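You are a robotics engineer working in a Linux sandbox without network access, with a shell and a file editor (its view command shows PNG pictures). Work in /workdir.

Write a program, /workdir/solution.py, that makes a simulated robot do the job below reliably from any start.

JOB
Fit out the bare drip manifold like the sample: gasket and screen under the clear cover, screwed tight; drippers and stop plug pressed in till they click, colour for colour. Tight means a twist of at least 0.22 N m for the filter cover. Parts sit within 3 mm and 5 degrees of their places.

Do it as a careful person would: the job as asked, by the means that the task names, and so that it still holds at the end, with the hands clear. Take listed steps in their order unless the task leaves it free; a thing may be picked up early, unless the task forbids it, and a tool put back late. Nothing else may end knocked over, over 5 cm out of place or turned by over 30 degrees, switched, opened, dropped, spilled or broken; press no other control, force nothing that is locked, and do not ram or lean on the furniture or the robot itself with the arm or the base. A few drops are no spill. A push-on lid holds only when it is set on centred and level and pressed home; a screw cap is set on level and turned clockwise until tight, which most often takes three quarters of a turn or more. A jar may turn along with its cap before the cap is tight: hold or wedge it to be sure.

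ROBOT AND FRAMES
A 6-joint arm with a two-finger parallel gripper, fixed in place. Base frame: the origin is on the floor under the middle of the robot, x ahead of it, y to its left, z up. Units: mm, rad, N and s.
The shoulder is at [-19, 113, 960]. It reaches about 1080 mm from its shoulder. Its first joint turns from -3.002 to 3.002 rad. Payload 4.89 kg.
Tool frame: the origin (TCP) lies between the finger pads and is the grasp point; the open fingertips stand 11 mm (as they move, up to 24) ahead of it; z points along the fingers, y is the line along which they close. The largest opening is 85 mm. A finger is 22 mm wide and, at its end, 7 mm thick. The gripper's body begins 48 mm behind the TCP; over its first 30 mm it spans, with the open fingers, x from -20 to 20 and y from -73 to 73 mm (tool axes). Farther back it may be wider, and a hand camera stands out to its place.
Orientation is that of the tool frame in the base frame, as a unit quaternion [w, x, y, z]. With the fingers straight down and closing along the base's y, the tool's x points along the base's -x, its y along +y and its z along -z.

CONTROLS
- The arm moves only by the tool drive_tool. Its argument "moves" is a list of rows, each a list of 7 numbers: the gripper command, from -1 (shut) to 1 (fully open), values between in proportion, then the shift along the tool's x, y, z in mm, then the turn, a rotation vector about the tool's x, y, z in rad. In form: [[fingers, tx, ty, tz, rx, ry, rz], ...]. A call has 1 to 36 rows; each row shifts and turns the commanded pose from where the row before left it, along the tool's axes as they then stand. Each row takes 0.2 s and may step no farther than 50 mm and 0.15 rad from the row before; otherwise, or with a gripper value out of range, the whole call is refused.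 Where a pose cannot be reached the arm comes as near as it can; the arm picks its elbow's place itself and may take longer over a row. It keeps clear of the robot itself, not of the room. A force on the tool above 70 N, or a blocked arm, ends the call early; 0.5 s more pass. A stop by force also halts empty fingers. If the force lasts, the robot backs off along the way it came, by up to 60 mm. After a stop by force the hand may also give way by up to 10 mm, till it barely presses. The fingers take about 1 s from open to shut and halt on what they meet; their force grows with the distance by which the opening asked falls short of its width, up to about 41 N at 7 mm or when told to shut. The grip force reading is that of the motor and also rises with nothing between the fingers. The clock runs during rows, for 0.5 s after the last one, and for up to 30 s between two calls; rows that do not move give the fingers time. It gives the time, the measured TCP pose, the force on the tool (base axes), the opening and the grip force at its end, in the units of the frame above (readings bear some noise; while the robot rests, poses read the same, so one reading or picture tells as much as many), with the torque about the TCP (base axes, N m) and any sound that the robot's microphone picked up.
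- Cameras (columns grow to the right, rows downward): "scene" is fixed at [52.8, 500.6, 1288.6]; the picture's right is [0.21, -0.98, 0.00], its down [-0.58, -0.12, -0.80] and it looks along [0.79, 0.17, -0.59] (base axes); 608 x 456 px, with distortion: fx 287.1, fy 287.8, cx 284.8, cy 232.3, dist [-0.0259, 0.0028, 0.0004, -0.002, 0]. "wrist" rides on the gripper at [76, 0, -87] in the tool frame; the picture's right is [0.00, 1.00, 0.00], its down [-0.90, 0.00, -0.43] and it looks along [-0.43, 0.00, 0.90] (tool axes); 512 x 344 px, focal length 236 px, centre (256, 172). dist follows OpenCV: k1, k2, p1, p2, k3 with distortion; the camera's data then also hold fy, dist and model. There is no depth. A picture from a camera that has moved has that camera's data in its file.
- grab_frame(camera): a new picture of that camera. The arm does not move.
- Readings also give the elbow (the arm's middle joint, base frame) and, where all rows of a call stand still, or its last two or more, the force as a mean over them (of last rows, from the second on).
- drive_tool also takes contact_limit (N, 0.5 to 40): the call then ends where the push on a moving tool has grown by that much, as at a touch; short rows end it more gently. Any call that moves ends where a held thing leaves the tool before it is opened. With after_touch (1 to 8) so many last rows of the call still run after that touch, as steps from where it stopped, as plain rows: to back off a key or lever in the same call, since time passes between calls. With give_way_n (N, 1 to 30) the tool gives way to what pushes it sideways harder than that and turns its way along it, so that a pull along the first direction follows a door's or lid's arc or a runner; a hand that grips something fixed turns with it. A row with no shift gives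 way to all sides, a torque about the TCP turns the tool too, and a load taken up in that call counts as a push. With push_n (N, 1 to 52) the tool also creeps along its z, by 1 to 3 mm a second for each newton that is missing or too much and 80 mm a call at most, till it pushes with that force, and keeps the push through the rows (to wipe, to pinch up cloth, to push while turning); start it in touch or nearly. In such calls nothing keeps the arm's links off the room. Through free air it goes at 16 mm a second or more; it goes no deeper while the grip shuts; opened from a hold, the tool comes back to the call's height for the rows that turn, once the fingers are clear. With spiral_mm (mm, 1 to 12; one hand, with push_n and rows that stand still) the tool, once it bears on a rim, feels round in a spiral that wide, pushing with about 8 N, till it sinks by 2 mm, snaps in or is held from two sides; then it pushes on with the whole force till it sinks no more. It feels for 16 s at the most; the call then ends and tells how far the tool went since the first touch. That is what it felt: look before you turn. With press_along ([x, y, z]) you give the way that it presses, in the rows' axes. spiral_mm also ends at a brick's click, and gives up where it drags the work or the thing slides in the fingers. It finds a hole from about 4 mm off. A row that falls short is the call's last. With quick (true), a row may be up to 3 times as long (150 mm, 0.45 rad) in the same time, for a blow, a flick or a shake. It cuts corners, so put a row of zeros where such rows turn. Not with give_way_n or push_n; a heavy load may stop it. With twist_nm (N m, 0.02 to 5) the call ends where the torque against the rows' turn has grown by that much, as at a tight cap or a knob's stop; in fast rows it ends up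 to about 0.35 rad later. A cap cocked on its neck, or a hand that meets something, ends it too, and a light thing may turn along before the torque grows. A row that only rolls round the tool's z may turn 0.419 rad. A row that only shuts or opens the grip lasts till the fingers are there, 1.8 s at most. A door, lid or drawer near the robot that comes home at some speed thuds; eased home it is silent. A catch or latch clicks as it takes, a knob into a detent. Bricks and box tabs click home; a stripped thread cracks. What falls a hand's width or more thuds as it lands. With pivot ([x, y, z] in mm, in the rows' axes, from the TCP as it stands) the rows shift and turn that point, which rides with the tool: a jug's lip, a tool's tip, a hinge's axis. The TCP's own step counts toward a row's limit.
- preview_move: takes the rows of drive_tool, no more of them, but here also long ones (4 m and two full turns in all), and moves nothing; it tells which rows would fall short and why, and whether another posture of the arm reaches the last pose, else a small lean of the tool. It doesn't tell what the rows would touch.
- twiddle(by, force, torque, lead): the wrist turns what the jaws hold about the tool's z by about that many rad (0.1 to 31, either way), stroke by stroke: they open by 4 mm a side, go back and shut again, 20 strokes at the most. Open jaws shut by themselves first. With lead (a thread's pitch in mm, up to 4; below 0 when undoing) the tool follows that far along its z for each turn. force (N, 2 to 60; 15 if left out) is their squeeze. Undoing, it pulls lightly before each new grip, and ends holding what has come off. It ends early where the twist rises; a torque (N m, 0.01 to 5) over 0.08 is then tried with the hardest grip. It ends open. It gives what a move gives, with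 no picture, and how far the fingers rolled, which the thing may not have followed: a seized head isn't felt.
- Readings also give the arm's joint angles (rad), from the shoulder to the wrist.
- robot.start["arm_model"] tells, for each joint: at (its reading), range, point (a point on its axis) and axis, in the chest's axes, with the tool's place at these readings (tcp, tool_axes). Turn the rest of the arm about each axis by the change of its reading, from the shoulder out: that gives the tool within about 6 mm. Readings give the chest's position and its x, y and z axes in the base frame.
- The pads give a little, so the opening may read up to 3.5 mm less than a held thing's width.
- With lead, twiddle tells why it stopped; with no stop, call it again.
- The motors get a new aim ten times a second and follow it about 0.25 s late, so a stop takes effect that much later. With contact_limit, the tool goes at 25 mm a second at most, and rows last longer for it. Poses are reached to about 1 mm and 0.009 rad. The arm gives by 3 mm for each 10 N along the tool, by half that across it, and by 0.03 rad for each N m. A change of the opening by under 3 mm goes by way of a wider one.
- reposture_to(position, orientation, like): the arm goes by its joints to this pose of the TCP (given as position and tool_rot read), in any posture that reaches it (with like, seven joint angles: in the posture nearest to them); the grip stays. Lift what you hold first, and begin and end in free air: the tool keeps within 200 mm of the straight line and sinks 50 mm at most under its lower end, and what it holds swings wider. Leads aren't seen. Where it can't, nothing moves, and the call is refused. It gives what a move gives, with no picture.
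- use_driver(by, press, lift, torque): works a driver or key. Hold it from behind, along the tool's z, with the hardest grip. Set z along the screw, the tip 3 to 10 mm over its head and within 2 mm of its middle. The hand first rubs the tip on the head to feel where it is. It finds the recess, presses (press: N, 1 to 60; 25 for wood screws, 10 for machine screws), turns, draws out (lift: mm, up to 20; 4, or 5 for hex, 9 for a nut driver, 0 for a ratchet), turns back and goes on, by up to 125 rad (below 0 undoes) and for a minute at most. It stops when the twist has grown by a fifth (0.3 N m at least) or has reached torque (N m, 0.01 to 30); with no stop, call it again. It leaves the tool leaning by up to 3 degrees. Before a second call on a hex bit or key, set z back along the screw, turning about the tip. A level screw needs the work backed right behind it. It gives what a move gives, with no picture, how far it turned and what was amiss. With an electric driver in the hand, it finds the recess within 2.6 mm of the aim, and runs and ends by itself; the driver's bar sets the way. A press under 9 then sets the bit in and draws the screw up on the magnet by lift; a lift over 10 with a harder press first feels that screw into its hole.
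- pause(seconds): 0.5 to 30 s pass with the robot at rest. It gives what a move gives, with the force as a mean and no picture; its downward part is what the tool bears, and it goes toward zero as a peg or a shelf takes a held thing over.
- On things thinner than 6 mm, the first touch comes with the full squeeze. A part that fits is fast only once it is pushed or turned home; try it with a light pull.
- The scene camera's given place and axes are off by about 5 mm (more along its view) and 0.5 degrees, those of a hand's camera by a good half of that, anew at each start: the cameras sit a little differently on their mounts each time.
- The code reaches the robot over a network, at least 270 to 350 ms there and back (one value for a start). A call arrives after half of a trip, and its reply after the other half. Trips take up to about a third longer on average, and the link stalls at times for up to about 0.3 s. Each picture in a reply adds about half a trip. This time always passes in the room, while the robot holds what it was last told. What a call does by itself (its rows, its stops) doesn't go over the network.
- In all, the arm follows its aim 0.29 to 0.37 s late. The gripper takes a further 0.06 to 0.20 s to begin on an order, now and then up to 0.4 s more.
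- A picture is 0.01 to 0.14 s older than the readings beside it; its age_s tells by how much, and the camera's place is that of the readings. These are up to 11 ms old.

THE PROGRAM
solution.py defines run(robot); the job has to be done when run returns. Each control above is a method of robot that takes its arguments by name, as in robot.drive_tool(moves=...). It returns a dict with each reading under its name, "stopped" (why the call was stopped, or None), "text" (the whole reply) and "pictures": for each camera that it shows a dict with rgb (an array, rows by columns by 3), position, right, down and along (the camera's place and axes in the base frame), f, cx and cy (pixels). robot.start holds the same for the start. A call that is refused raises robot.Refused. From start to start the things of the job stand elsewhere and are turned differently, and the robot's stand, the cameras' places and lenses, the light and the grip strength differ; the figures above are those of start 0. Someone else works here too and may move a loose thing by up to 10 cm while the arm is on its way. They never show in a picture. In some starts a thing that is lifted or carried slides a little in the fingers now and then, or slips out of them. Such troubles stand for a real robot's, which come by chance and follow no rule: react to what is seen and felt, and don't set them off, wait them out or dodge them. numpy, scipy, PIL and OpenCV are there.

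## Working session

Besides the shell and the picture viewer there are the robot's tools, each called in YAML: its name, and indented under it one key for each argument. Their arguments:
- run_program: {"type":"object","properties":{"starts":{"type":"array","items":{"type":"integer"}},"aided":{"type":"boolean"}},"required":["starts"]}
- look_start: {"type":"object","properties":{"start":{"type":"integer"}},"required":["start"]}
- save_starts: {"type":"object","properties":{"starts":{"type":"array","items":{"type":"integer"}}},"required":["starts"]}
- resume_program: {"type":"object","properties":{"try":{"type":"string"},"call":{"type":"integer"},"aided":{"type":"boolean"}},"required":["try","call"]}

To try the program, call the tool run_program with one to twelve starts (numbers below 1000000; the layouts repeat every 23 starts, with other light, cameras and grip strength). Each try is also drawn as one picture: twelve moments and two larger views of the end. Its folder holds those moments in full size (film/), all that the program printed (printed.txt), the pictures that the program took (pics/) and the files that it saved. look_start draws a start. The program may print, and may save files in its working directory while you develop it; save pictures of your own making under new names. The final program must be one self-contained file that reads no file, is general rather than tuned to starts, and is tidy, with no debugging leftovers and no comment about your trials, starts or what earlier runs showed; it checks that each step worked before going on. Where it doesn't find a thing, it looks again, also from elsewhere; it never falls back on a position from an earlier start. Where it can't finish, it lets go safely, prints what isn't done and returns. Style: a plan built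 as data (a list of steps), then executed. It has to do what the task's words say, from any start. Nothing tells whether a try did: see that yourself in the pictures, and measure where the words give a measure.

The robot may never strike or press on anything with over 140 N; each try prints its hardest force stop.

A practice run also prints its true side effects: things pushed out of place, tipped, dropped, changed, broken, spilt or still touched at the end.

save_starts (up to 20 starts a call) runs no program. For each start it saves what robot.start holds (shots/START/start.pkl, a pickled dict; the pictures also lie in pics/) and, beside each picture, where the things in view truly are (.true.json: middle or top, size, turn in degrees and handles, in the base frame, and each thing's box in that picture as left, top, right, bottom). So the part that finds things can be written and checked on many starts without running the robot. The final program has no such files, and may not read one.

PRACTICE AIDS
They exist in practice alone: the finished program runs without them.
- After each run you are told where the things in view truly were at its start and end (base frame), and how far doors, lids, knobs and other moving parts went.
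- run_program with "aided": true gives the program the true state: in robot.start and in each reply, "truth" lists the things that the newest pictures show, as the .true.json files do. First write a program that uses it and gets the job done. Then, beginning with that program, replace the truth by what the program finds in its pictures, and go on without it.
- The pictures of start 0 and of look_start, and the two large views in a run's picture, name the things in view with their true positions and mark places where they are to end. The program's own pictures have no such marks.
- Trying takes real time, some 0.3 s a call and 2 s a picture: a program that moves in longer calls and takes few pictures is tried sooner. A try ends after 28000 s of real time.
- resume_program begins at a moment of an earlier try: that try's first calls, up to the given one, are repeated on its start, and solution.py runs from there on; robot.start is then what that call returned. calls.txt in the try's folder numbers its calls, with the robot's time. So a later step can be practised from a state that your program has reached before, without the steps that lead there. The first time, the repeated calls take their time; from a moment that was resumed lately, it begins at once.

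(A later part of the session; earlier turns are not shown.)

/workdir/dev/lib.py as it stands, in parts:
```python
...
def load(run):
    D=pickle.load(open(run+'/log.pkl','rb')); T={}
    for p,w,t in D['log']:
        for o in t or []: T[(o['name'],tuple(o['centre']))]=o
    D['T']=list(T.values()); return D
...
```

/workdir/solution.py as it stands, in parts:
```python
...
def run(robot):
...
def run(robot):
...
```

```bash
cd /workdir; cat src/p0_base.py src/p4_arm.py
```

```text
"""Fits out a bare drip manifold like the sample beside it.

Units are mm, rad and N; places are in the robot's base frame.
"""
from dataclasses import dataclass, replace
from functools import cache, partial
from itertools import product

import cv2
import numpy as np
from scipy import ndimage
from scipy.optimize import least_squares
from scipy.spatial import cKDTree
from scipy.spatial.transform import Rotation

UP, UPRIGHT, NO_SHIFT, QUARTER = np.array([0.0, 0.0, 1.0]), np.eye(3), np.zeros((1, 3)), np.pi / 2

# The manifold: heights over the table, lengths from the filter's axis along the row of ports.
USUAL_TABLE = 740.0
PORTS = 56.0 + 24.0 * np.arange(7)
PORT_RADIUS, DECK = 3.3, 33.8
BORE_RADIUS, NECK_RADIUS, NECK_TOP, HOUSING_RADIUS = 11.25, 18.0, 49.0, 27.7
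BASE_SPAN, BASE_HALF_WIDTH, BASE_TOP = (-33.5, 213.3), 34.7, 11.0
BAR_END, BAR_HALF_WIDTH, INLET_END, INLET_TOP = 211.8, 13.0, 42.0, 30.0
THREAD_PITCH, TIGHTENING_TORQUE = 2.0, 0.3  # the torque is in N m; 0.22 counts as tight

# The wooden stands: half their length, half their width and their height. The rest's ridge is left out.
HOLDER, HOLDER_HOLES, GASKET_REST = (124.0, 18.0, 14.0), 36.0 * np.arange(-3, 4), (32.0, 32.0, 8.0)

# The hand's camera, in the tool frame.
CAMERA_AT = np.array([76.0, 0.0, -87.0])
CAMERA_AXES = np.array([[0.0, 1.0, 0.0], [-0.9023, 0.0, -0.4311], [-0.4311, 0.0, 0.9023]]).T
LINE_OF_SIGHT = np.array([-0.267, 0.0, 0.964])  # through the part of the picture that the fingers never hide

# The arm.
SHOULDER = np.array([60.0, 0.0, 960.0])
TOOL_LENGTH, WRIST_OFFSET, WRIST_LINK, JOINT_RADIUS = 242.0, 134.0, 100.0, 65.0
LONGEST_STRETCH, ROLL_LIMIT = 806.0, 3.0
WIDE_OPEN = 85.0
LOWEST_PITCH, HIGHEST_PITCH = np.radians([-30, 60])  # these keep the camera and the wrist off the table
HEADROOM = 112.0  # over the table: clear of all that stands round the work

# Where the camera looks for loose parts: along the bare manifold and to its left.
SWEEP = ((-110, -70), (90, -90), (290, -60), (270, 140), (90, 170), (-70, 270), (-110, 130))
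MOST_VAIN_SEARCHES = 3  # in one step


class Setback(Exception):
    """A step has not worked; it may be tried afresh."""


class Lost(Setback):
    """A search of the whole work area has not found a part within reach."""


# ---------------------------------------------------------------- geometry

def unit(v):
    return v / np.linalg.norm(v, axis=-1, keepdims=True)


def dot(a, b):
    return (a * b).sum(-1)


def heading(yaw):
    return np.stack([np.cos(yaw), np.sin(yaw), np.zeros_like(yaw)], -1)


def bearing(v):
    return np.arctan2(v[..., 1], v[..., 0])


def wrap(angle):
    return (angle + np.pi) % (2 * np.pi) - np.pi


def turned(rotvec):
    return Rotation.from_rotvec(rotvec).as_matrix()


def flat_distance(a, b):
    return np.linalg.norm((np.asarray(a)[..., :2] - np.asarray(b)[..., :2]), axis=-1)


def at_height(point, z):
    return np.array([point[0], point[1], z])


def tool_axes(yaw, pitch):
    """Fingers down, the camera behind them as seen along yaw; pitch lifts the camera over the fingers."""
    c, s, cp, sp = np.cos(yaw), np.sin(yaw), np.cos(pitch), np.sin(pitch)
    return np.array([[-c * cp, -s, -c * sp], [-s * cp, c, -s * sp], [sp, 0.0, -cp]])


def tipped(yaw, tilt):
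    """The axes of a part that is tipped by tilt, its foot toward yaw."""
    return turned(-tilt * heading(yaw + QUARTER))


def yaw_and_pitch(axes):
    return np.arctan2(-axes[0, 1], axes[1, 1]), np.arctan2(axes[2, 0], -axes[2, 2])


def circle(centre, radius, count=32):
    """Points round a level circle, and its tangents there."""
    angles = np.arange(count) * 2 * np.pi / count
    outward = np.c_[np.cos(angles), np.sin(angles), np.zeros(count)]
    return centre + radius * outward, np.cross(UP, outward)


@dataclass
class Frame:
    """Where a long thing stands; for a manifold, the foot of its filter's axis and the way to its ports."""
    origin: np.ndarray
    yaw: float

    @property
    def pose(self):
        return self.origin, np.array([heading(self.yaw), heading(self.yaw + QUARTER), UP]).T

    def at(self, along, left=0.0, up=0.0):
        return self.origin + np.stack(np.broadcast_arrays(along, left, up), -1) @ self.pose[1].T

    def local(self, points):
        return (points - self.origin) @ self.pose[1]


# ---------------------------------------------------------------- the arm

def posture(place, axes):
    """How far the arm is stretched at this pose, the angle of its last joint, and the ends of the forearm's last link."""
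    x, y, z = np.moveaxis(axes, -1, 0)
    wrist = place - TOOL_LENGTH * z
    swing = bearing(wrist - SHOULDER) - np.arcsin(np.minimum(WRIST_OFFSET / flat_distance(wrist, SHOULDER), 1.0))
    side = heading(swing + QUARTER)
    ahead = unit(np.cross(z, side))
    link = wrist - WRIST_LINK * ahead - WRIST_OFFSET * side, wrist - WRIST_LINK * ahead
    return np.linalg.norm(link[0] - SHOULDER, axis=-1), np.arctan2(dot(y, ahead), -dot(x, ahead)), link


def forearm_points(places, axes):
    """Points on the underside of the forearm's last link, which hangs low when the tool leans."""
    first, last = posture(places, axes)[2]
    bowl = np.vstack([circle(-z * UP, np.sqrt(JOINT_RADIUS ** 2 - z ** 2), 8)[0] for z in (30, 52, 63)])
    return np.concatenate([(first + t * (last - first))[..., None, :] + bowl for t in (0, 0.33, 0.67, 1)], -2)


def reachable(place, axes):
    stretch, roll, _ = posture(place, axes)
    return 220 < stretch < LONGEST_STRETCH and abs(roll) < ROLL_LIMIT - 0.04


def strain(places, axes, table):
    """Next to 0 where the arm takes these poses and rises from them with ease, 1 or more where it may not."""
    lift = table + HEADROOM + 24 - places[..., 2:]
    stretch, roll, (forearm, _) = posture(np.stack([places, places + lift * UP]), axes)
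    clearance = forearm[..., 2] - JOINT_RADIUS - table
    return (np.maximum(stretch - LONGEST_STRETCH + 15, 0) ** 2 / 900 + (np.maximum(HEADROOM - clearance, 0) / 60) ** 2
            + 0.02 * abs(roll) + 100 * ((abs(roll) > ROLL_LIMIT - 0.1) | (clearance < 12))).max(0)


def fingertip(opening):
    """How far the fingertips stand ahead of the tool's origin."""
    return np.interp(opening, [16, 30, 51, 66, 85], [24.0, 23.4, 21.0, 17.7, 11.0])


def hand_points(opening):
    """Points on the outside of the hand, in the tool frame."""
    tip, half = fingertip(opening), opening / 2
    sections = [(tip - back, 11, half, half + 7.5) for back in (0, 3, 6, 10)]
    sections += [(tip - 20, 11, half, half + 14), (tip - 37, 16, half, half + 33), (tip - 58, 20, half, max(half + 33, 62)),
                 (-48, 20, 0, 62), (-78, 38, 0, 62)]
    points = [(x, side * y, z) for z, wide, inner, outer in sections for side in (-1, 1)
              for x in np.linspace(-wide, wide, 7) for y in np.linspace(inner, outer, 2 + int((outer - inner) / 8))]
    camera = [circle(CAMERA_AT + z * UP, np.sqrt(32 ** 2 - z ** 2), count=16)[0] for z in (0, 16, 27, 31)]
    wrist = [circle(z * UP, 45 if z > -170 else 65, count=12)[0] for z in range(-100, -290, -22)]
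    return np.vstack([points, *camera, *wrist])


class Arm:
    def __init__(self, robot):
        self.robot, self.state = robot, robot.start
        self.opening = WIDE_OPEN
        self.sounds = []

    place = property(lambda self: np.array(self.state["position"], float))
    axes = property(lambda self: Rotation.from_quat(np.roll(self.state["tool_rot"], -1)).as_matrix())
    width = property(lambda self: self.state["gripper_width"])
    force = property(lambda self: np.array(self.state.get("mean force", self.state["force"]), float))

    def call(self, control, **arguments):
        """Works a control; gives the reason why it stopped early, if it did."""
        try:
            self.state = getattr(self.robot, control)(**arguments)
        except self.robot.Refused as refusal:
            raise Setback(f"{control} was refused: {refusal}") from refusal
        if self.state.get("heard"):
            self.sounds.append(str(self.state["heard"]))
        return self.state["stopped"]

    def row(self, shift=(0, 0, 0), turn=(0, 0, 0)):
        return [float(v) for v in (2 * self.opening / WIDE_OPEN - 1, *shift, *turn)]

    def follow(self, poses, pace=45.0, **options):
        """Drives through the poses in straight lines."""
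        rows, place, axes = [], self.place, self.axes
        for goal, goal_axes in poses:
            turn = Rotation.from_matrix(axes.T @ goal_axes).as_rotvec()
            count = int(max(np.linalg.norm(goal - place) / pace, np.linalg.norm(turn) / 0.145)) + 1
            rows += [self.row((axes @ turned(turn * i / count)).T @ (goal - place) / count, turn / count)
                     for i in range(count)]
            place, axes = goal, goal_axes
        for i in range(0, len(rows), 36):
            stopped = self.call("drive_tool", moves=rows[i:i + 36], **options)
            if stopped:
                return stopped
        return None

    def move(self, place, axes=None, **options):
        return self.follow([(place, self.axes if axes is None else axes)], **options)

    def settle(self, place, axes, tolerance=0.6):
        """Corrects the pose till it is as near as asked, as near as it gets, or the hand touches something."""
        for attempt in range(6):
            near = flat_distance(self.place, place) < tolerance + 0.1 * attempt and abs(self.place[2] - place[2]) < 1.5
            if near or self.move(place, axes, pace=4.0, contact_limit=6):
                break

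    def grip(self, opening):
        self.opening = min(opening, WIDE_OPEN)
        self.call("drive_tool", moves=[self.row()])

    def route(self, goal, axes, floor):
        """Poses from here to the goal with the tool's origin over floor(axes), within reach and the roll's range."""
        start = at_height(self.place, max(self.place[2], floor(self.axes)))
        goal = at_height(goal, max(goal[2], floor(axes)))
        (yaw, pitch), (goal_yaw, goal_pitch) = yaw_and_pitch(self.axes), yaw_and_pitch(axes)
        swing = wrap(bearing(goal - SHOULDER) - bearing(start - SHOULDER))
        turn = swing + posture(start, self.axes)[1] - posture(goal, axes)[1]
        turn += wrap(goal_yaw - yaw - turn)
        radii = [flat_distance(p, SHOULDER) for p in (start, goal)]
        for pull_in in (0, 40, 80, 120, 170, 230):
            count = 1 + int(max((np.linalg.norm(goal - start) + 3 * pull_in) / 40,
                                np.hypot(turn, goal_pitch - pitch) / 0.14))
            poses = []
            for t in np.arange(1, count + 1) / count:
                radius = np.interp(t, [0, 1], radii) - pull_in * np.sin(np.pi * t) ** 0.7
                place = SHOULDER + radius * heading(bearing(start - SHOULDER) + t * swing)
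                tool = tool_axes(yaw + t * turn, pitch + t * (goal_pitch - pitch))
                poses.append((at_height(place, max(start[2] + t * (goal[2] - start[2]), floor(tool))), tool))
            if max(posture(*pose)[0] for pose in poses) < LONGEST_STRETCH + 4:
                break
        return ([(start, self.axes)] if start[2] > self.place[2] + 2 else []) + poses
```

```bash
cd /workdir; sed -n 262,414p src/p5_job.py
```

```text
    def locate_manifold(self, views):
        """Measures the manifold's place anew, however far it has been moved; tells whether the views show it."""
        middle, face = self.bare.at(PORTS.mean()), self.table + PRESS_IN.seat + PRESS_IN.shape.face
        points = np.vstack([ring_candidates(views, middle, 230, face, PRESS_IN.face_edges, 20),
                            *(holes(view, middle, self.table + DECK) for view in views)])
        rows = [frame_of_row(points[index], self.table) for index in rows_of_seven(points, 0.03)]
        rows = {tuple(np.round(frame.origin / 8)): frame for frame in rows if abs(wrap(frame.yaw - self.bare.yaw)) < QUARTER
                and flat_distance(frame.at(PORTS.mean()), self.sample.at(PORTS.mean())) > 30}
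        fits = [fit_manifold(views, frame, self.fitted_shapes()) for frame in (self.bare, *rows.values())]
        frame, share = max(fits, key=lambda fit: fit[1])
        found = share > 0.55 and not off_by_whole_ports(views, frame, self.fitted_shapes(), 0.0)
        if found:
            self.bare = frame
        return found

    def look_at_manifold(self, along=PORTS[2]):
        for aim, distance in ((along, 215), (PORTS[3], 240), (PORTS[3], 340)):
            views = self.look_round(self.bare.at(aim, 0, DECK), distance)
            if self.hold:
                for view in views:
                    view.hide(self.held_surface(view))
            if self.locate_manifold(views):
                return views
        raise Setback("the manifold is nowhere to be seen")

    def map_stands(self):
        """Enters in the map the wooden stands, which hardly differ from the table; the parts on them give them away."""
        raised = [part for part in self.parts if part.foot is not None and part.foot[2] > self.table + 2]
        for part in {part.kind: part for part in raised}.values():
            spot = at_height(part.foot, self.table)
            self.blocks.append((Frame(spot, self.bare.yaw), GASKET_REST) if part.kind is GASKET
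                               else (find_holder(self.views, spot), HOLDER))

    def map_clutter(self):
        self.grid = level_grid(self.bare.at(90), 480, 2.5, self.table)
        known = self.known_heights(self.grid) > 0
        self.tabletop, heights = clutter_heights(self.views, self.grid)
        self.clutter = heights * (ndimage.distance_transform_edt(~known) > 6)

    def mapped(self, layer, places):
        cells = (places - self.grid[0, 0]) / 2.5
        return ndimage.map_coordinates(layer, [cells[..., 1], cells[..., 0]], order=0)

    def map_obstacle(self):
        """Enters in the map what the hand has come down on; the torque of a light push tells where it touches."""
        arm = self.arm
        self.press_down(6, 4)
        if arm.force[2] > 3:
            touch = arm.place + 1000 * np.cross(arm.force, arm.state["moment"]) / dot(arm.force, arm.force)
            points = arm.place + hand_points(arm.width) @ arm.axes.T
            point = points[np.argmin(flat_distance(points, touch) + 0.3 * points[:, 2])]
            self.clutter = np.maximum(self.clutter, (point[2] - self.table + 3) * (flat_distance(self.grid, point) < 7))

    def fitted_shapes(self):
        return [(part.kind.shape, part.seat) for part in self.parts if part.fitted]

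    # -------- choosing a hold

    def known_heights(self, grid, without=()):
        loose = [(part.kind.shape, self.bare.local(part.foot)) for part in self.parts
                 if part.foot is not None and part not in without]
        return np.max([assembly_heights(grid, self.bare, self.fitted_shapes() + loose),
                       assembly_heights(grid, self.sample, [(part.kind.shape, part.seat) for part in self.parts]),
                       *(block_heights(grid, frame, size) for frame, size in self.blocks)], axis=0)

    def reliefs(self, around, without):
        """What is known to stand round a place, and what may stand there besides; one part is left out."""
        grid = level_grid(around, 190, 1.5, self.table)
        return Relief(grid, self.known_heights(grid, [without])), Relief(grid, self.mapped(self.clutter, grid))

    def awkwardness(self, grip, places, axes, reliefs):
        """Next to 0 for poses at which the arm is at ease and the hand has room, open and shut; 1 is too much."""
        hand = np.vstack([hand_points(grip.opening), hand_points(grip.width)])
        points = np.concatenate([places[..., None, :] + hand @ np.swapaxes(axes, -1, -2), forearm_points(places, axes)], -2)
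        return strain(places, axes, self.table) + 3 * reliefs[0].crowding(points) + reliefs[1].crowding(points)

    def best_axes(self, part, foot, pitch, reliefs):
        """The tool's axes for holding the part upright with its foot at this place, and how awkward that is."""
        kind = part.kind
        in_hand = kind.foot_in_hand(pitch)
        yaws = self.bare.yaw + np.radians(np.arange(0, 360, 6))
        axes = np.array([tool_axes(yaw, pitch) for yaw in yaws])
        places = foot - axes @ in_hand
        face = in_hand + kind.shape.face * axes[0, 2]
        sight = face + np.linspace(0.1, 0.6, 12)[:, None] * (CAMERA_AT - face)
        sight = places[:, None] + sight @ np.swapaxes(axes, -1, -2)
        cost = self.awkwardness(kind, places, axes, reliefs)
        cost += 0.2 * reliefs[0].crowding(sight) + 0.1 * reliefs[1].crowding(sight)
        cost += (1.0 if kind is GASKET else 0.05) * np.sin(yaws - self.bare.yaw) ** 2
        return axes[cost.argmin()], cost.min()

    def hold_for_fitting(self, part):
        """The tool's axes and the hold for picking up a standing part such that it can be fitted at the same pitch."""
        sites = [(foot, self.reliefs(foot, part)) for foot in (part.foot, self.seat_for_planning(part))]
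        options = []
        for pitch in LOWEST_PITCH + np.radians(np.arange(0, 66, 5)):
            (axes, at_pick), (_, at_seat) = (self.best_axes(part, foot, pitch, reliefs) for foot, reliefs in sites)
            cost = at_pick + at_seat + (4.0 if part.kind is GASKET else 1.5) * abs(pitch) - 0.3 * pitch
            options.append((cost, axes, Hold(part, pitch, part.kind.foot_in_hand(pitch))))
        return min(options, key=lambda option: option[0])[1:]

    def hold_for_turning(self, part):
        """The same for a part that is astray: to take it where there is room, and to turn it toward upright on the way."""
        reliefs, options = self.reliefs(part.foot, part), []
        for axes, hold in ways_to_hold(part):
            feet, weakness = footholds(hold, axes, self.table)
            fingers = np.vstack([points[points[:, 2] > -5] for points in map(hand_points, (hold.opening, hold.width))])
            crowding = reliefs[0].crowding(part.foot + (fingers - feet[:, None]) @ axes.T)
            detour = (0.4 + part.set_downs) * abs(hold.set_down_at) / QUARTER + 0.3 * abs(hold.across)
            failures = sum(np.trace(tried.T @ axes) > 2.99 for tried in part.vain_grasps)
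            for i in np.argsort(weakness + 3 * crowding)[:3]:
                place = part.foot - axes @ feet[i]
                if reachable(place, axes):
                    cost = weakness[i] + detour + failures + 0.4 * abs(yaw_and_pitch(axes)[1])
                    options.append((cost + self.awkwardness(hold, place, axes, reliefs), axes, replace(hold, foot=feet[i])))
        if not options:
            part.foot = None
            raise Lost(f"the {part.name} is out of reach")
        return min(options, key=lambda option: option[0])[1:]

    def free_pose(self):
        """A pose at which the held part rests on a clear spot of the table, with room for the next hold on it too."""
        hold, part = self.hold, self.hold.part
        tilt, heights = hold.set_down_at, (self.known_heights(self.grid, [part]), self.clutter)
        room = 2.5 * np.minimum(ndimage.distance_transform_edt(self.tabletop),
                                ndimage.distance_transform_edt(np.maximum(*heights) == 0))[::8, ::8]
        spots = self.grid[::8, ::8]
        roomy = (room > part.whole.radius + 20) & (flat_distance(spots, SHOULDER) < 980)
        feet = spots[roomy] + part.rest_height(tilt) * UP
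        beyond_the_ports = (self.bare.at(BAR_END + 110) + self.sample.at(BAR_END + 110)) / 2
        reliefs, options = [Relief(self.grid, layer) for layer in heights], []
        for yaw in np.radians(np.arange(0, 360, 15)):
            axes = tool_axes(yaw, hold.pitch - tilt)
            places = feet - axes @ hold.foot
            cost = self.awkwardness(hold, places, axes, reliefs) + strain(places, tool_axes(yaw, 0.0), self.table)
            cost += (30 / room[roomy]) ** 2 + flat_distance(feet, beyond_the_ports) / 400
            if tilt:
                next_axes = tool_axes(yaw - hold.across + np.pi * (tilt < 0), LOWEST_PITCH)
                waists = feet + part.kind.waist * tipped(yaw - hold.across, tilt)[:, 2]
                cost += self.awkwardness(part.kind, waists - fingertip(hold.width) * next_axes[:, 2], next_axes, reliefs)
            options.append((cost.min(), places[cost.argmin()], axes))
        return min(options, key=lambda option: option[0])[1:]

    def seat_for_planning(self, part):
        return self.bare.at(part.along, 0, part.kind.landing + (3 if part.kind is GASKET else 0))

    # -------- picking up and setting down

    def pick(self, part):
        arm = self.arm
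        astray = part.tilt or len(part.vain_grasps) > 1 or part.foot[2] > self.table + max(part.kind.stands) + 2
        axes, hold = self.hold_for_turning(part) if astray else self.hold_for_fitting(part)
        lowest = (part.foot + (hand_points(hold.width) - hold.foot) @ axes.T)[:, 2].min()
```

```bash
cd /workdir; cat src/p3_parts.py
```

```text
# ---------------------------------------------------------------- the parts

@dataclass(frozen=True)
class Shape:
    """A round part. Heights count from its foot; drums are (radius, bottom, top), rims (radius, height)."""
    drums: tuple
    rims: tuple = ()
    blurred: tuple = ()  # drums that hide what is behind them but have no sharp outline
    clear: tuple = ()  # drums that can be seen through
    coloured: int = 1  # so many of the first drums have the part's colour
    tilts: tuple = (0.0,)  # at which it can rest on a level surface

    solids = property(lambda self: self.drums + self.blurred + self.clear)
    radius = property(lambda self: self.drums[0][0])
    height = property(lambda self: max(top for _, _, top in self.solids))
    face = property(lambda self: self.drums[0][2])  # the height of the face that shows its colour
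    middle = property(lambda self: np.mean(self.drums[0][1:]))  # and the height of that drum's middle
    trunk = property(lambda self: [z for radius, *ends in self.drums if radius > 0.8 * self.radius for z in ends])

    def outline(self, eye):
        """The edges that show from eye, in the part's frame."""
        curves, off_axis = [], max(np.hypot(*eye[:2]), 1e-6)
        for radius, bottom, top in self.drums:
            for z, open_to_view in ((bottom, eye[2] < bottom), (top, eye[2] > top)):
                points, tangents = circle([0, 0, z], radius, int(16 + radius))
                facing = open_to_view | (points[:, :2] @ eye[:2] > radius ** 2)
                curves.append((points[facing], tangents[facing]))
            if off_axis > radius + 0.2 * abs(eye[2]):
                for side in (-1, 1):
                    foot = radius * heading(bearing(eye) + side * np.arccos(radius / off_axis))
                    curves.append(segment(foot + bottom * UP, foot + top * UP, int(1 + (top - bottom) / 4)))
        curves += [circle([0, 0, z], radius, int(16 + radius)) for radius, z in self.rims if (eye[2] > z) == (z > 0)]
        points, tangents = joined(curves)
        hidden = behind(points, eye, self.drums + self.blurred)
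        return points[~hidden], tangents[~hidden]

    def skin(self, eye, drums):
        """Points on these of its drums that face eye, in the part's frame."""
        points = [np.zeros((0, 3))]
        for radius, bottom, top in drums:
            for z in np.linspace(bottom + 1.5, top - 1.5, 3):
                side = circle(z * UP, radius, 16)[0]
                points.append(side[dot(side * [1, 1, 0], unit(eye - side)) > 0.5 * radius])
            points += [circle(z * UP, radius - 1.5, 12)[0] for z, out in ((bottom, -1), (top, 1))
                       if out * unit(eye - z * UP)[2] > 0.4]
        points = np.vstack(points)
        return points[~behind(points, eye, self.drums)]

    def surface(self, foot):
        return np.vstack([circle(foot + z * UP, radius, 16)[0] for radius, *ends in self.solids for z in ends])


@dataclass(frozen=True)
class Kind:
    """What the eye and the hand have to know of a part. Its foot's heights count from the table."""
    shape: Shape
    face_edges: tuple  # radii
    face_middle: float  # the radius at which its colour is read
    stands: tuple  # heights of its foot when it is loose
    entry: float  # the height of its foot when it meets the manifold
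    landing: float  # the height of its foot when the hand can let go
    seat: float  # the height of its foot when it is home
    fingertips: float  # how far over its foot the fingers end
    waist: float  # how far from its foot it is gripped when it has toppled
    width: float  # the opening that reads when it is held
    opening: float  # the opening that goes round it

    def foot_in_hand(self, pitch):
        """Where its foot is in the tool frame when it is held upright with the tool at this pitch."""
        lowest_corner = np.array([-11.0 * np.sign(pitch), 0.0, fingertip(self.width)])
        aside = np.sign(pitch) * (11 * np.cos(pitch) - min(10 * abs(np.tan(pitch)), 3.0))
        return lowest_corner + np.array([-aside, 0.0, -self.fingertips]) @ tool_axes(0.0, pitch)


GASKET = Kind(Shape(((25.5, 0, 4),), rims=((18.75, 4),)), (18.75, 25.5), 22.0,
              stands=(12, 0), entry=NECK_TOP, landing=37.0, seat=34.0, fingertips=-2.0, waist=2.0, width=50.9, opening=66.0)
SCREEN = Kind(Shape(((10.5, 0, 58),), rims=((7.85, 58), (7.85, 0))), (7.85, 10.5), 9.2,
              stands=(0,), entry=NECK_TOP, landing=34.0, seat=34.0, fingertips=38.0, waist=36.0, width=20.0, opening=38.0)
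COVER = Kind(Shape(((24.3, 0, 14),), rims=((18.5, 14),), clear=((22.0, 14, 60),)), (18.5, 24.3), 21.5,
             stands=(0,), entry=NECK_TOP, landing=43.0, seat=38.0, fingertips=33.0, waist=36.0, width=43.6, opening=64.0)
PRESS_IN = Kind(Shape(((7.7, 10, 24),), blurred=((3.0, 24, 36), (3.0, 0, 10))), (7.7,), 5.3,
                stands=(0, 4), entry=DECK, landing=24.0, seat=24.0, fingertips=12.5, waist=17.0, width=15.5, opening=28.0)

WHOLE_SCREEN = Shape(((10.5, 50, 58), (10.5, 0, 8), (10.2, 8, 50)), SCREEN.shape.rims, coloured=2, tilts=(0.0, QUARTER))
WHOLE_COVER = Shape(((24.3, 0, 14), (22.0, 14, 60)), ((18.5, 0),), tilts=(0.0, QUARTER, np.pi))
WHOLE_DRIPPER = Shape(((7.7, 10, 24), (2.9, 0, 10), (2.4, 24, 36)), coloured=2, tilts=(0.0, QUARTER))
WHOLE_PLUG = Shape(WHOLE_DRIPPER.drums[:2], coloured=2, tilts=(0.0, QUARTER, np.pi))


def shade(rgb):
    """A colour as a point: its hue and saturation in the unit disc, and a little of its brightness."""
    hue, saturation, value = hue_saturation_value(rgb)
    return np.stack([saturation * np.cos(np.radians(hue)), saturation * np.sin(np.radians(hue)), value / 600], -1)


ORANGE, LIGHT_BLUE, DARK_GREY = shade([225, 115, 65]), shade([95, 150, 162]), shade([98, 100, 106])


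@dataclass(eq=False)
class Part:
    name: str
    kind: Kind
    along: float  # where it belongs on the manifold
    shade: np.ndarray
    whole: Shape  # as it shows when it has toppled
    foot: np.ndarray = None  # where it stands, while it is loose and that is known
    yaw: float = 0.0
    tilt: float = 0.0  # a quarter turn when it lies, half a turn when it stands on its head
    last_seen: np.ndarray = None
    set_downs: int = 0  # since it last left the hand by chance
    vain_grasps: tuple = ()  # the tool's axes in the attempts that have failed since it was last lifted
    fitted: bool = False

    axes = property(lambda self: tipped(self.yaw, self.tilt))
    seat = property(lambda self: np.array([self.along, 0.0, self.kind.seat]))
    points = property(lambda self: self.foot + self.whole.surface(np.zeros(3)) @ self.axes.T)

    def rest_height(self, tilt):
        """How high its foot is over the table when it rests on it at this tilt."""
        return -(self.whole.surface(np.zeros(3)) @ tipped(0.0, tilt)[2]).min()


def ring_colour(views, centre, radius):
    """The colour that the views mostly show round a level circle."""
    points, colours = circle(centre, radius, 16)[0], []
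    for view in views:
        rgb, shown = view.colours(points)
        if shown.mean() > 0.6:
            colours.append(np.median(rgb[shown], axis=0))
    return np.median(colours, axis=0) if colours else np.zeros(3)


def shade_at(views, kind, foot):
    return shade(ring_colour(views, foot + kind.shape.face * UP, kind.face_middle))


def ring_candidates(views, around, half, z, radii, count):
    grid = level_grid(around, half, 1.2, z)
    return np.reshape([grid[i] for i in peaks(ring_score(views, grid, radii) - 0.2, 9, count)], (-1, 3))


def fit_upright(views, kind, foot, rise_stiffness=0.05):
    """The foot of an upright part near the given place, and the share of its outline that the pictures bear out."""
    return fit_outline(views, kind.shape.outline, lambda x: (x, UPRIGHT), foot, [0.05, 0.05, rise_stiffness])


def colour_agreement(view, part, foot, axes, shifts):
    """For each shift, how much of the part's face, and of a short part's side, shows the part's colour; 1 at best."""
    shape, eye = part.kind.shape, (view.place - foot) @ axes
    radius, bottom, top = shape.drums[0]
    points = [circle(top * UP, max(radius - 1.2, part.kind.face_middle), 16)[0]] if eye[2] > top else []
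    for z in (bottom + 1, top - 1) if top - bottom < 20 else (top - 1,):
        side = circle(z * UP, radius, 32)[0]
        points.append(side[side[:, :2] @ unit(eye[:2]) > 0.55 * radius])
    rgb, shown = view.colours(foot + np.vstack(points) @ axes.T + shifts[:, None])
    return (np.exp(-((shade(rgb) - part.shade) ** 2).sum(-1) / 0.3 ** 2) * shown).mean(1)


def fit_near(view, part, foot, shifts):
    """The foot of an upright part that lies off the given place by about one of the shifts, and the share borne out."""
    outline = part.kind.shape.outline
    score = edge_agreement([view], outline, foot, UPRIGHT, shifts) - 0.005 * np.linalg.norm(shifts, axis=1)
    score += (part.kind is not COVER) * colour_agreement(view, part, foot, UPRIGHT, shifts)
    return fit_outline([view], outline, lambda x: (x, UPRIGHT), foot + shifts[score.argmax()], [0.3, 0.3, 20], (2.0, 1.5))


def roundness(views, kind, foot):
    """How well edges run round the face of an upright part at this place; 1 at best."""
    score = ring_score(views, level_grid(foot, 36, 1.2, foot[2] + kind.shape.face), kind.face_edges)
    return score[29:32, 29:32].max()


def standing_parts(views, kind, around, half, table):
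    """Yields the foot of all that stands like a loose part of this kind, and how sure that is."""
    levels = [np.mean(kind.stands)] if np.ptp(kind.stands) < 5 else kind.stands
    faces = [ring_candidates(views, around, half, table + level + kind.shape.face, kind.face_edges,
                             36 if kind is PRESS_IN else 6) for level in levels]
    for face in np.vstack(faces):
        foot, share = fit_upright(views, kind, face - kind.shape.face * UP)
        stand = min(kind.stands, key=lambda height: abs(table + height - foot[2]))
        if share > 0.45 and abs(table + stand - foot[2]) < 3.5:
            foot, share = fit_upright(views, kind, at_height(foot, table + stand), rise_stiffness=20)
            sureness = (share + roundness(views, kind, foot)) / 2
            if sureness > 0.55:
                yield foot, sureness


# ---------------------------------------------------------------- parts that may have toppled

def likeness(rgb, part):
    return np.exp(-((shade(rgb) - part.shade) ** 2).sum(-1) / 0.3 ** 2)


class Ground:
    """What a part may come to rest on: heights on a level grid."""

    def __init__(self, grid, heights):
        self.points, self.step = grid + heights[..., None] * UP, grid[0, 1, 0] - grid[0, 0, 0]

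    def gap(self, points):
        """How far a body with these points is over the ground."""
        x, y, _ = np.moveaxis((points - self.points[0, 0]) / self.step, -1, 0)
        return (points[..., 2] - ndimage.map_coordinates(self.points[..., 2], [y, x], order=0, mode="nearest")).min(-1)


def colour_patches(views, part, grid):
    """The places on a grid over the ground at which all views tend to show the part's colour, and not the ground's."""
    scores = []
    for tilt in part.whole.tilts:
        height = part.rest_height(tilt) + np.cos(tilt) * part.whole.middle + 4
        total, count = -1.0, 0.45
        for rgb, shown in (view.colours(grid + height * UP) for view in views):
            off = shade(rgb) - shade(cv2.medianBlur(np.uint8(rgb), 41))
            total += np.log(likeness(rgb, part) * np.minimum(np.linalg.norm(off, axis=-1) / 0.15, 1) + 0.1) * shown
            count += shown
        scores.append(ndimage.gaussian_filter(np.exp(total / count), part.whole.radius / 5))
    return [grid[i] for i in peaks(np.max(scores, axis=0) - 0.17, 13, 40)]


def colouring(views, part, foot, axes, shifts):
    """For each shift, how well the views show the part's colour where it has it at this pose, and there alone."""
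    shape, sums = part.whole, np.zeros((2, 2, len(shifts)))
    for view in views:
        for total, drums in zip(sums, (shape.drums[:shape.coloured], shape.drums[shape.coloured:])):
            points = shape.skin((view.place - foot) @ axes, drums)
            if len(points):
                rgb, shown = view.colours(foot + points @ axes.T + shifts[:, None])
                total += (likeness(rgb, part) * shown).sum(1), shown.sum(1)
    own, other = sums[:, 0] / (sums[:, 1] + 5)
    return own - 0.5 * other


def pose_scores(views, part, foot, axes, shifts=NO_SHIFT):
    """For each shift, how well the views bear out the part at this pose; about 1 at best."""
    return edge_agreement(views, part.whole.outline, foot, axes, shifts) + 0.5 * colouring(views, part, foot, axes, shifts)


def sure_score(part):
    """The score at which a pose is believed: higher for what is white, grey or of the table's colour, like much else."""
    if part.kind is GASKET:
        return 0.82
    return 0.55 if np.linalg.norm(part.shade[:2]) > 0.25 else 0.68


@dataclass
class Sighting:
    foot: np.ndarray
    yaw: float
    tilt: float
    score: float


def fit_pose(views, part, ground, middle, yaw, tilt):
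    """The part's pose near the given one, by the pictures' edges; its tilt varies only if it leans."""
    shape, leans = part.whole, tilt not in part.whole.tilts

    def pose(x):
        axes = tipped(yaw + x[3], tilt + leans * x[4])
        return middle + x[:3] - shape.middle * axes[:, 2], axes

    x, _ = fit_outline(views, shape.outline, pose, np.zeros(5), [0.1, 0.1, 0.5, 2, 3], (2.5, 1.5))
    foot, axes = pose(x)
    gaps = ground.gap(shape.surface(np.zeros(3)) @ axes.T + level_grid(foot, 1.5, 1.5, foot[2])[..., None, :])
    gap = np.clip(0.0, gaps.min(), gaps.max())
    foot = foot - np.clip(gap, -2, 2) * UP
    doubt = 0.08 * max(abs(gap) - 3, 0) + leans * (0.04 + (np.sin(tilt + x[4]) < 0.17))
    return Sighting(foot, yaw + x[3], tilt + leans * x[4], pose_scores(views, part, foot, axes)[0] - doubt)


def resting_pose(views, part, near, ground):
    """The pose that the views bear out best, of those in which the part stands, lies or leans near a place."""
    shape, sightings = part.whole, []
    spots = level_grid(near, shape.radius / 2 + shape.height / 10, max(shape.radius / 12, 1.0), 0.0).reshape(-1, 3)
    uneven = np.ptp(ground.gap(level_grid(near, max(shape.height, shape.radius), 2.0, 0.0)[..., None, :])) > 1
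    leaning = [tilt for tilt in QUARTER * np.arange(1, 8) / 4 if uneven and tilt < max(shape.tilts) + QUARTER]
    for tilt in {*shape.tilts, *leaning}:
        guesses = []
        for yaw in np.linspace(0, 2 * np.pi, int(1 + 23.5 * np.sin(tilt)), endpoint=False):
            axes = tipped(yaw, tilt)
            middles = spots - ground.gap(spots[:, None] + shape.surface(-shape.middle * UP) @ axes.T)[:, None] * UP
            score = pose_scores(views, part, middles[0] - shape.middle * axes[:, 2], axes, middles - middles[0])
            guesses.append((score.max(), middles[score.argmax()], yaw))
        for _, middle, yaw in sorted(guesses, key=lambda guess: -guess[0])[:5 if tilt == QUARTER else 1]:
            sightings.append(fit_pose(views, part, ground, middle, yaw, tilt))
    return max(sightings, key=lambda sighting: sighting.score)


# ---------------------------------------------------------------- room for the hand

def clutter_heights(views, grid):
    """Where the table is, and how high things may stand on it: as high as no view shows its wood through them."""
    def counts(z):
        looks = [view.colours(grid + z * UP) for view in views]
        return sum(is_wood(rgb) & shown for rgb, shown in looks), sum(shown for _, shown in looks)

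    wood, shown = counts(0)
    sure = ndimage.binary_opening((wood >= 2) & (wood > 0.6 * shown), iterations=2)
    table, heights = np.zeros(wood.shape, np.uint8), np.zeros(wood.shape)
    if sure.any():
        cv2.fillConvexPoly(table, cv2.convexHull(np.int32(np.argwhere(sure)[:, ::-1])), 1)
    table = (table > 0) & (shown > 0)
    covered = ndimage.binary_opening(table & (wood == 0), iterations=4)
    covered = ndimage.distance_transform_edt(~covered) < 9
    for z in range(10, 100, 10):
        wood, shown = counts(z)
        heights[ndimage.binary_opening(covered & (shown > 0) & (wood == 0), iterations=2)] = z + 5
    return table, heights


def holder_outline(_eye):
    """The edges of the top of the drippers' holder, in its frame."""
    long, wide, top = HOLDER
    return joined([segment([-long, v, top], [long, v, top], 30) for v in (-wide, wide)]
                  + [segment([u, -wide, top], [u, wide, top], 10) for u in (-long, long)]
                  + [circle([along, 0, top], PORT_RADIUS, 6) for along in HOLDER_HOLES])


def find_holder(views, hole):
    """Where the holder stands, given the point of the table under one of its holes."""
    guesses = []
    for yaw in np.radians(np.arange(0, 180, 0.5)):
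        shifts = np.outer(HOLDER_HOLES, heading(yaw))
        score = edge_agreement(views, holder_outline, *Frame(hole, yaw).pose, shifts)
        guesses.append((score.max(), Frame(hole + shifts[score.argmax()], yaw)))
    return max(guesses, key=lambda guess: guess[0])[1]


def block_heights(grid, frame, size):
    return size[2] * (np.abs(frame.local(grid)[..., :2]) < size[:2]).all(-1)


def assembly_heights(grid, frame, shapes):
    """The heights of a manifold and of the shapes that stand at the given feet in its frame."""
    local = frame.local(grid)
    u, v = local[..., 0], local[..., 1]
    layers = [BASE_TOP * ((u > BASE_SPAN[0]) & (u < BASE_SPAN[1]) & (np.abs(v) < BASE_HALF_WIDTH)),
              DECK * ((u > 0) & (u < BAR_END) & (np.abs(v) < BAR_HALF_WIDTH)),
              DECK * (np.hypot(u, v) < HOUSING_RADIUS), NECK_TOP * (np.hypot(u, v) < NECK_RADIUS),
              INLET_TOP * ((np.abs(u) < 6) & (v > 0) & (v < INLET_END))]
    for shape, foot in shapes:
        spread = flat_distance(local, foot)
        layers += [(foot[2] + top) * (spread < radius) for radius, _, top in shape.solids]
    return np.max(layers, axis=0)


class Relief:
    """Heights on a level grid, and how near points come to them."""

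    def __init__(self, grid, heights):
        self.corner, self.step = grid[0, 0], grid[0, 1, 0] - grid[0, 0, 0]
        distance = lambda mask: np.minimum(cv2.distanceTransform(np.uint8(mask), cv2.DIST_L2, 5), 100)
        self.gaps = self.step * np.stack([distance(heights <= z) - distance(heights > z) for z in range(0, 112, 2)])

    def crowding(self, points):
        """Next to 0 where the points stay clear, 1 where one touches, more the deeper it goes."""
        x, y, z = np.moveaxis((points - self.corner) / [self.step, self.step, 2], -1, 0)
        gap = ndimage.map_coordinates(self.gaps, [np.floor(z), y, x], order=1, mode="nearest").min(-1) - 1
        return np.exp(-np.maximum(gap, 0) / 4) - np.minimum(gap, 0) / 3
```

```bash
cd /workdir; cat src/t_recover.py; cat dev/picks.py; ls runs/037_start48/pics | wc -l; sed -n 160,205p runs/037_start48/calls.txt | cut -c1-170
```

```text
import pickle as _pk
_known, _drops = set(), []
_NAMES = {'gasket': 'gasket', 'screen': 'filter screen', 'cover': 'filter cover', 'stop': 'stop plug', 'dripper': 'dripper'}
_picture = Fitter.picture


def picture(self):
    arm = self.arm
    self.check(arm.call("drive_tool", moves=[arm.row()]))
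    reply = self.robot.grab_frame(camera="wrist")
    view = View({**reply["pictures"]["wrist"], "position": arm.place + arm.axes @ CAMERA_AT}, self.mount, arm.width)
    view.truth = reply.get('truth') or []
    view.raw = ({**reply["pictures"]["wrist"], "position": arm.place + arm.axes @ CAMERA_AT}, self.mount, arm.width)
    _known.update((t['name'], tuple(t['centre'])) for t in view.truth)
    return view


Fitter.picture = picture


def let_fall(f, part, rng):
    f.pick(part)
    arm = f.arm
    seat = f.seat_for_planning(part)
    axes, _ = f.best_axes(part, seat, f.hold.pitch, f.reliefs(seat, part))
    poses = arm.route(seat - axes @ f.hold.foot, axes, f.floor)
    where = rng.choice(['rise', 'way', 'seat'], p=[0.15, 0.45, 0.4])
    if where == 'way':
        arm.follow(poses[:max(1, int(rng.uniform(0.4, 1.0) * len(poses)))])
    elif where == 'seat':
        arm.follow(poses)
        low = f.bare.at(part.along, 0, part.kind.entry + 10) - axes @ f.hold.foot
        arm.move(arm.place + rng.uniform(0, 1) ** 2 * (low - arm.place) + np.r_[rng.normal(0, 1.5, 2), 0], pace=10.)
    part.last_seen = f.held_foot()
    opening = f.hold.opening
    f.hold = None
    arm.grip(opening); arm.call('pause', seconds=1.5)
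    f.rise()
    return where


def drop(f, part, rng):
    if part.foot is None: f.search(part)
    old = set(_known)
    where = let_fall(f, part, rng)
    name = _NAMES[part.name.split()[0]]
    old |= {k for k in _known if k[1][2] > f.table + 90}
    far = f.look_round(at_height(part.last_seen, f.table + 10), 290)
    def fresh(t): return t['name'] == name and all(n != name or np.linalg.norm(np.subtract(c, t['centre'])) > 1.8 for n, c in old)
    new = [t for v in far for t in v.truth if fresh(t)]
    T = min(new, key=lambda t: flat_distance(t['centre'], part.last_seen)) if new else None
    print('DROP', part.name, where, T and (np.round(f.bare.local(np.array(T['centre']))), T['tilt']))
    if T and T['centre'][2] < f.table - 5: _gone.add(part.name)


_gone = set()
_hft, _fit, _search = Fitter.hold_for_turning, Fitter.fit, Fitter.search


def hft(self, part):
    axes, hold = _hft(self, part)
    print('    PLAN', part.name, np.round(self.bare.local(part.foot + part.whole.height / 2 * part.axes[:, 2])), 't%.0f' % np.degrees(part.tilt), 'ax' if hold.across else 'rad', 'p%.0f ->%.0f' % (np.degrees(yaw_and_pitch(axes)[1]), np.degrees(hold.set_down_at)), hold.foot)
    return axes, hold


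def fit2(self, part):
    if part.name not in _gone: _fit(self, part)


Fitter.hold_for_turning = hft
Fitter.fit = fit2
MOST_VAIN_SEARCHES = 1
_assembly = assembly


def assembly(parts):
    rng = np.random.default_rng(int(abs(parts[0].foot[0]) * 1000 + abs(parts[0].foot[1]) * 10) + 9)
    plan = []
    for step in _assembly(parts)[:-1]:
        if step.title.startswith('fit') and rng.random() < (0.45 if step.arguments[0].kind is PRESS_IN else 0.3):
            plan.append(Step('drop ' + step.arguments[0].name, lambda f, p: drop(f, p, rng), step.arguments, attempts=2, vital=False))
        if not step.title.startswith('screw'): plan.append(step)
    return plan
"""each astray pick: truth before, plan, and calls"""
import pickle,sys,numpy as np
from scipy.spatial.transform import Rotation
np.set_printoptions(suppress=True,precision=1,linewidth=200)
run,who=sys.argv[1],sys.argv[2]; lim=int(sys.argv[3]) if len(sys.argv)>3 else 99
log=pickle.load(open('/workdir/runs/%s/log.pkl'%run,'rb')); n=0; stack=[]; truth=[]; on=False; k=0
for e in log:
    if e[0]=='enter':
        stack.append(e[1])
        if e[1]=='pick' and who in e[2][0]: on=True; calls=[]; before=list(truth)
    if e[0]=='leave':
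        stack.pop()
        if e[1]=='pick' and on:
            on=False; k+=1
            if k>lim: break
            last=[c for c in calls if c[1]['moves'][0][0]==-1][:1] or calls[-1:]
            r=last[0][2]; R=Rotation.from_quat(np.roll(r['tool_rot'],-1)).as_matrix(); p=np.array(r['position'])
            T=min([t for t in before if t['name'] in('dripper','stop plug','gasket','filter screen','filter cover')][-40:],key=lambda t:np.linalg.norm(t['centre']-p-R[:,2]*20))
            print('pick',k,'truth',T['centre'],'t',T['tilt'],'y',T['yaw'],'in tool',(T['centre']-p)@R,'y-axis bearing %.0f'%np.degrees(np.arctan2(R[1,1],R[0,1])),'pitch %.0f'%np.degrees(np.arctan2(R[2,0],-R[2,2])))
            print('    ',' | '.join('#%d z%.1f w%.1f f%.0f %s'%(c[0],c[2]['position'][2],c[2]['gripper_width'],c[2]['force'][2],(c[2]['stopped'] or '')[8:17]) for c in calls[-6:]))
    if e[0]=='call':
        n+=1; truth+=e[3].get('truth') or []
        if on and e[1]=='drive_tool': calls.append((n,e[2],e[3]))
834
160 451.3 s drive_tool
161 452.6 s drive_tool
162 453.0 s grab_frame
163 477.9 s drive_tool
164 481.7 s drive_tool
165 483.9 s drive_tool
166 486.5 s drive_tool
167 488.6 s drive_tool
168 490.6 s drive_tool
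169 492.2 s drive_tool
170 494.2 s drive_tool
171 496.6 s drive_tool
172 503.1 s drive_tool
173 504.5 s drive_tool
174 509.3 s drive_tool
175 514.5 s drive_tool
176 516.5 s drive_tool
177 518.1 s drive_tool
178 520.1 s drive_tool
179 522.6 s drive_tool
180 527.6 s drive_tool
181 528.8 s drive_tool
182 529.3 s grab_frame
183 533.9 s drive_tool
184 535.1 s drive_tool
185 535.5 s grab_frame
186 540.0 s drive_tool
187 541.3 s drive_tool
188 541.6 s grab_frame
189 578.8 s drive_tool
190 580.0 s drive_tool
191 580.4 s grab_frame
192 584.5 s drive_tool
193 585.7 s drive_tool
194 586.1 s grab_frame
195 590.3 s drive_tool
196 591.5 s drive_tool
197 591.9 s grab_frame
198 618.6 s drive_tool
199 622.4 s drive_tool
200 624.4 s drive_tool
201 627.0 s drive_tool
202 628.6 s drive_tool
203 630.6 s drive_tool
204 632.4 s drive_tool
205 634.4 s drive_tool
```

```bash
cd /workdir; ls dev; cat src/t_log.py; sed -n 1,60p dev/replay.py 2>/dev/null; cat dev/sight.py
```

```text
aim.pkl
aimres.pkl
base.py
cal.pkl
calls.py
cand.pkl
cover.py
d1.py
d10.py
d11.py
d2.py
d3.py
d4.py
d5.py
d6.py
d7.py
d8.py
d9.py
drops.py
ed.py
ends.py
found_far.pkl
found_near.pkl
grips.py
held.pkl
hyp_near.pkl
inhand.py
judge.py
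lib.py
meas.py
meas2.py
meas3.py
meas4.py
mkaim.py
mkheld.py
mktop.py
mont.py
moves.py
names.py
o0.txt
o1.txt
o_far.txt
o_near.txt
picks.py
shifts.py
show.py
sight.pkl
sight.py
slides.py
slides2.py
slips.py
t1.py
t10.py
t11.py
t12.py
t13.py
t14.py
t15.py
t16.py
t17.py
t18.py
t19.py
t2.py
t20.py
t21.py
t22.py
t23.py
t24.py
t25.py
t26.py
t27.py
t28.py
t29.py
t3.py
t30.py
t31.py
t32.py
t33.py
t34.py
t35.py
t4.py
t5.py
t6.py
t7.py
t8.py
t9.py
t_scene.py
top.pkl
x17.npy


_run = run


def run(robot):
    import pickle, traceback, time
    np.set_printoptions(suppress=True, linewidth=200, precision=2)
    log, G = [], globals()

    class R:
        def __getattr__(s, k):
            v = getattr(robot, k)
            if k in ('start', 'Refused'): return v
            def f(**a):
                r = v(**a)
                log.append(('call', k, a, r))
                st = r.get('stopped')
                if k != 'grab_frame' and (st or r.get('heard') or k == 'twiddle' or 'push_n' in a or 'out of reach' in r['text']):
                    print('    #%d' % sum(e[0] == 'call' for e in log), k, {x: y for x, y in a.items() if x not in ('moves', 'press_along')}, r['position'], r.get('mean force', r['force']), r['gripper_width'], r.get('heard', ''), r.get('fingers rolled', ''), (st or '')[:75], 'REACH ' + r['text'][r['text'].index('out of reach'):][:200] if 'out of reach' in r['text'] else '')
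                return r
            return f
    state = {'in': []}
    def wrap_method(name):
        inner = getattr(Fitter, name)
        def outer(self, *a, **k):
            state['f'] = self
            log.append(('enter', name, [getattr(x, 'name', str(x)[:40]) for x in a], {})); state.setdefault('in', []).append(name)
            try: return inner(self, *a, **k)
            finally:
                state['in'].pop()
                log.append(('leave', name, dict(mount=self.mount, blocks=[((b.origin, b.yaw), s) for b, s in self.blocks], bare=self.bare and (self.bare.origin, self.bare.yaw), sample=self.sample and (self.sample.origin, self.sample.yaw), hold=self.hold and (self.hold.part.name, self.hold.pitch, self.hold.foot.copy()), parts=[(p.name, p.foot, p.fitted, p.shade) for p in self.parts])))
        setattr(Fitter, name, outer)
    for name in [n for n in vars(Fitter) if n in ('find_manifold', 'calibrate_camera', 'survey', 'read_sample', 'find_parts', 'pick', 'insert', 'take_aim', 'lifts_off', 'screw_tight', 'draw_back', 'seated', 'find_the_rest', 'press_home', 'map_obstacle', 'sightings', 'identify_parts', 'inspect', 'look_at_manifold', 'take_stock', 'set_down', 'search', 'examine', 'let_go')]: wrap_method(name)
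    for step in SURVEY: step.action = getattr(Fitter, step.action.__name__)
    si = Fitter.sightings
    def sightings2(self, part, spot, *a):
        R = si(self, part, spot, *a)
        print('    sightings', part.name, np.round(spot), a[:2], ' | '.join('%s y%.0f t%.0f s%.2f' % (np.round(r.foot, 1), np.degrees(r.yaw), np.degrees(r.tilt), r.score) for r in R[:4]))
        return R
    Fitter.sightings = sightings2
    def succeeds2(title, action, *arguments):
        def traced(*a):
            try: action(*a)
            except Setback: raise
            except Exception: print('BUG', traceback.format_exc()); raise
        return su(title, traced, *arguments)
    su = setback_of; G['setback_of'] = succeeds2
    fu, fm, fn = fit_upright, fit_manifold, fit_near
    def fit_near2(view, part, foot, *a, **k):
        x, s = fn(view, part, foot, *a, **k)
        print('    %s part d(tool)' % state['in'][-1], (x - foot) @ state['f'].arm.axes, 'share %.2f' % s, 'mis %.2f' % state['f'].mismatch(part, [view], x), 'w', state['f'].arm.width, 'pitch %.0f' % np.degrees(yaw_and_pitch(state['f'].arm.axes)[1]))
        return x, s
    def fit_upright2(views, kind, foot, *a, **k):
        x, s = fu(views, kind, foot, *a, **k)
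        if state['in'] and state['in'][-1] == 'seated':
            p = min([p for p in state['f'].parts if p.kind is kind], key=lambda p: flat_distance(state['f'].bare.at(*p.seat), foot))
            print('    seated', p.name.split()[0], x - foot, 'share %.2f' % s, 'mis %.2f' % state['f'].mismatch(p, views, x))
        return x, s
    def fit_manifold2(views, frame, *a, **k):
        x, s = fm(views, frame, *a, **k)
        if state['in'] and state['in'][-1] in ('take_aim', 'look_at_manifold'):
            al = state['f'].hold.part.along if state['f'].hold else 0
            print('    %s manifold d(tool)' % state['in'][-1], (x.at(al) - frame.at(al)) @ state['f'].arm.axes, 'dyaw %.2f share %.2f' % (np.degrees(x.yaw - frame.yaw), s))
        return x, s
    G['fit_upright'], G['fit_manifold'], G['fit_near'] = fit_upright2, fit_manifold2, fit_near2
    out = open('trace.txt', 'w'); import builtins
    def tee(*a, **k):
        builtins.print(*a, file=out, flush=True)
        if not str(a[0]).startswith(('  ', 'done')): builtins.print(*a)
    G['print'] = tee
    try: _run(R())
    except Exception: print(traceback.format_exc())
    print('t', state['f'].arm.state['t'], 'pics', sum(e[1] == 'grab_frame' for e in log), 'cpu', round(time.process_time()))
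    pickle.dump(log, open('log.pkl', 'wb'))
"""rebuilds the sightings calls of a run"""
exec(open('/workdir/dev/drops.py').read())
def sight_calls(run):
    log=pickle.load(open('/workdir/runs/%s/log.pkl'%run,'rb')); out=[]; cur=None; last=None
    for e in log:
        if e[0]=='enter' and e[1]=='sightings': cur=dict(name=e[2][0],args=e[2][1:],raw=[])
        if e[0]=='call':
            if e[1]=='grab_frame' and cur is not None and 'wrist' in e[3]['pictures']:
                ax=Rotation.from_quat(np.roll(last['tool_rot'],-1)).as_matrix()
                cur['raw'].append(({**e[3]['pictures']['wrist'],'position':np.array(last['position'])+ax@CAMERA_AT},last['gripper_width'])); cur.setdefault('truth',[]).extend(e[3].get('truth') or [])
            elif e[1]!='grab_frame': last=e[3]
        if e[0]=='leave' and e[1]=='sightings': cur['state']=e[2]; out.append(cur); cur=None
    return out
def rebuilt(C):
    S=C['state']; f=Fitter(Rb); f.mount=S['mount']; f.bare,f.sample=Frame(*S['bare']),Frame(*S['sample']); f.table=f.bare.origin[2]
    f.grid=level_grid(f.bare.at(90),480,2.5,f.table); f.tabletop=np.ones(f.grid.shape[:2],bool); f.clutter=np.zeros(f.grid.shape[:2])
    f.blocks=[(Frame(*b),s) for b,s in S.get('blocks',[])]
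    K={'gasket':(GASKET,GASKET.shape),'screen':(SCREEN,WHOLE_SCREEN),'cover':(COVER,WHOLE_COVER),'stop':(PRESS_IN,WHOLE_PLUG),'dripper':(PRESS_IN,WHOLE_DRIPPER)}
    for n,foot,fitted,sh in S['parts']:
        k,w=K[n.split()[0]]; along=PORTS[int(n[-1])-1] if n[-1].isdigit() else PORTS[2] if k is PRESS_IN else 0.
        f.parts.append(Part(n,k,along,sh,w,foot=foot,fitted=fitted))
    V=[View(p,f.mount,w) for p,w in C['raw']]; f.look_round=lambda *a: V
    return f,[p for p in f.parts if p.name==C['name']][0],V
def spot(C): return np.array([float(x) for x in C['args'][0].strip('[]').split()])
```

```bash
cd /workdir; cat > dev/replay.py <<'E'
"""replays a try offline up to a call; keeps the Fitter"""
import pickle,sys,os,numpy as np,builtins
def replay(run,upto,source=None):
    log=[e for e in pickle.load(open('/workdir/runs/%s/log.pkl'%run,'rb')) if e[0]=='call'][:upto]
    src=open(source or '/workdir/runs/%s/solution.py'%run).read().split('\n_run = run')[0]
    import types; M=types.ModuleType('sol'); sys.modules['sol']=M; G=M.__dict__; exec(src,G)
    class Done(BaseException): pass
    n=int(run.split('start')[1]); it=iter(log)
    class R:
        start=pickle.load(open('/workdir/shots/%d/start.pkl'%n,'rb'))
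        class Refused(Exception): pass
        def __getattr__(s,k):
            def f(**a):
                e=next(it,None)
                if e is None: raise Done
                assert e[1]==k,(k,e[1]); return e[3]
            return f
    box=[]; init=G['Fitter'].__init__
    def i2(s,r): init(s,r); box.append(s)
    G['Fitter'].__init__=i2
    try: G['run'](R())
    except Done: pass
    return G,box[0]
E
ls shots | tr '\n' ' '; ls -la runs/037_start48/log.pkl
```

```text
0 1 10 11 12 13 14 15 16 17 18 19 2 20 21 22 3 4 5 6 7 8 9 -rw-r--r-- 1 agent agent 227840414 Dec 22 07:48 runs/037_start48/log.pkl
```

save_starts:
  starts: [48,38]

```text
shots/48: start.pkl, pics/000_scene.true.json, pics/000_wrist.true.json
shots/38: start.pkl, pics/000_scene.true.json, pics/000_wrist.true.json
```

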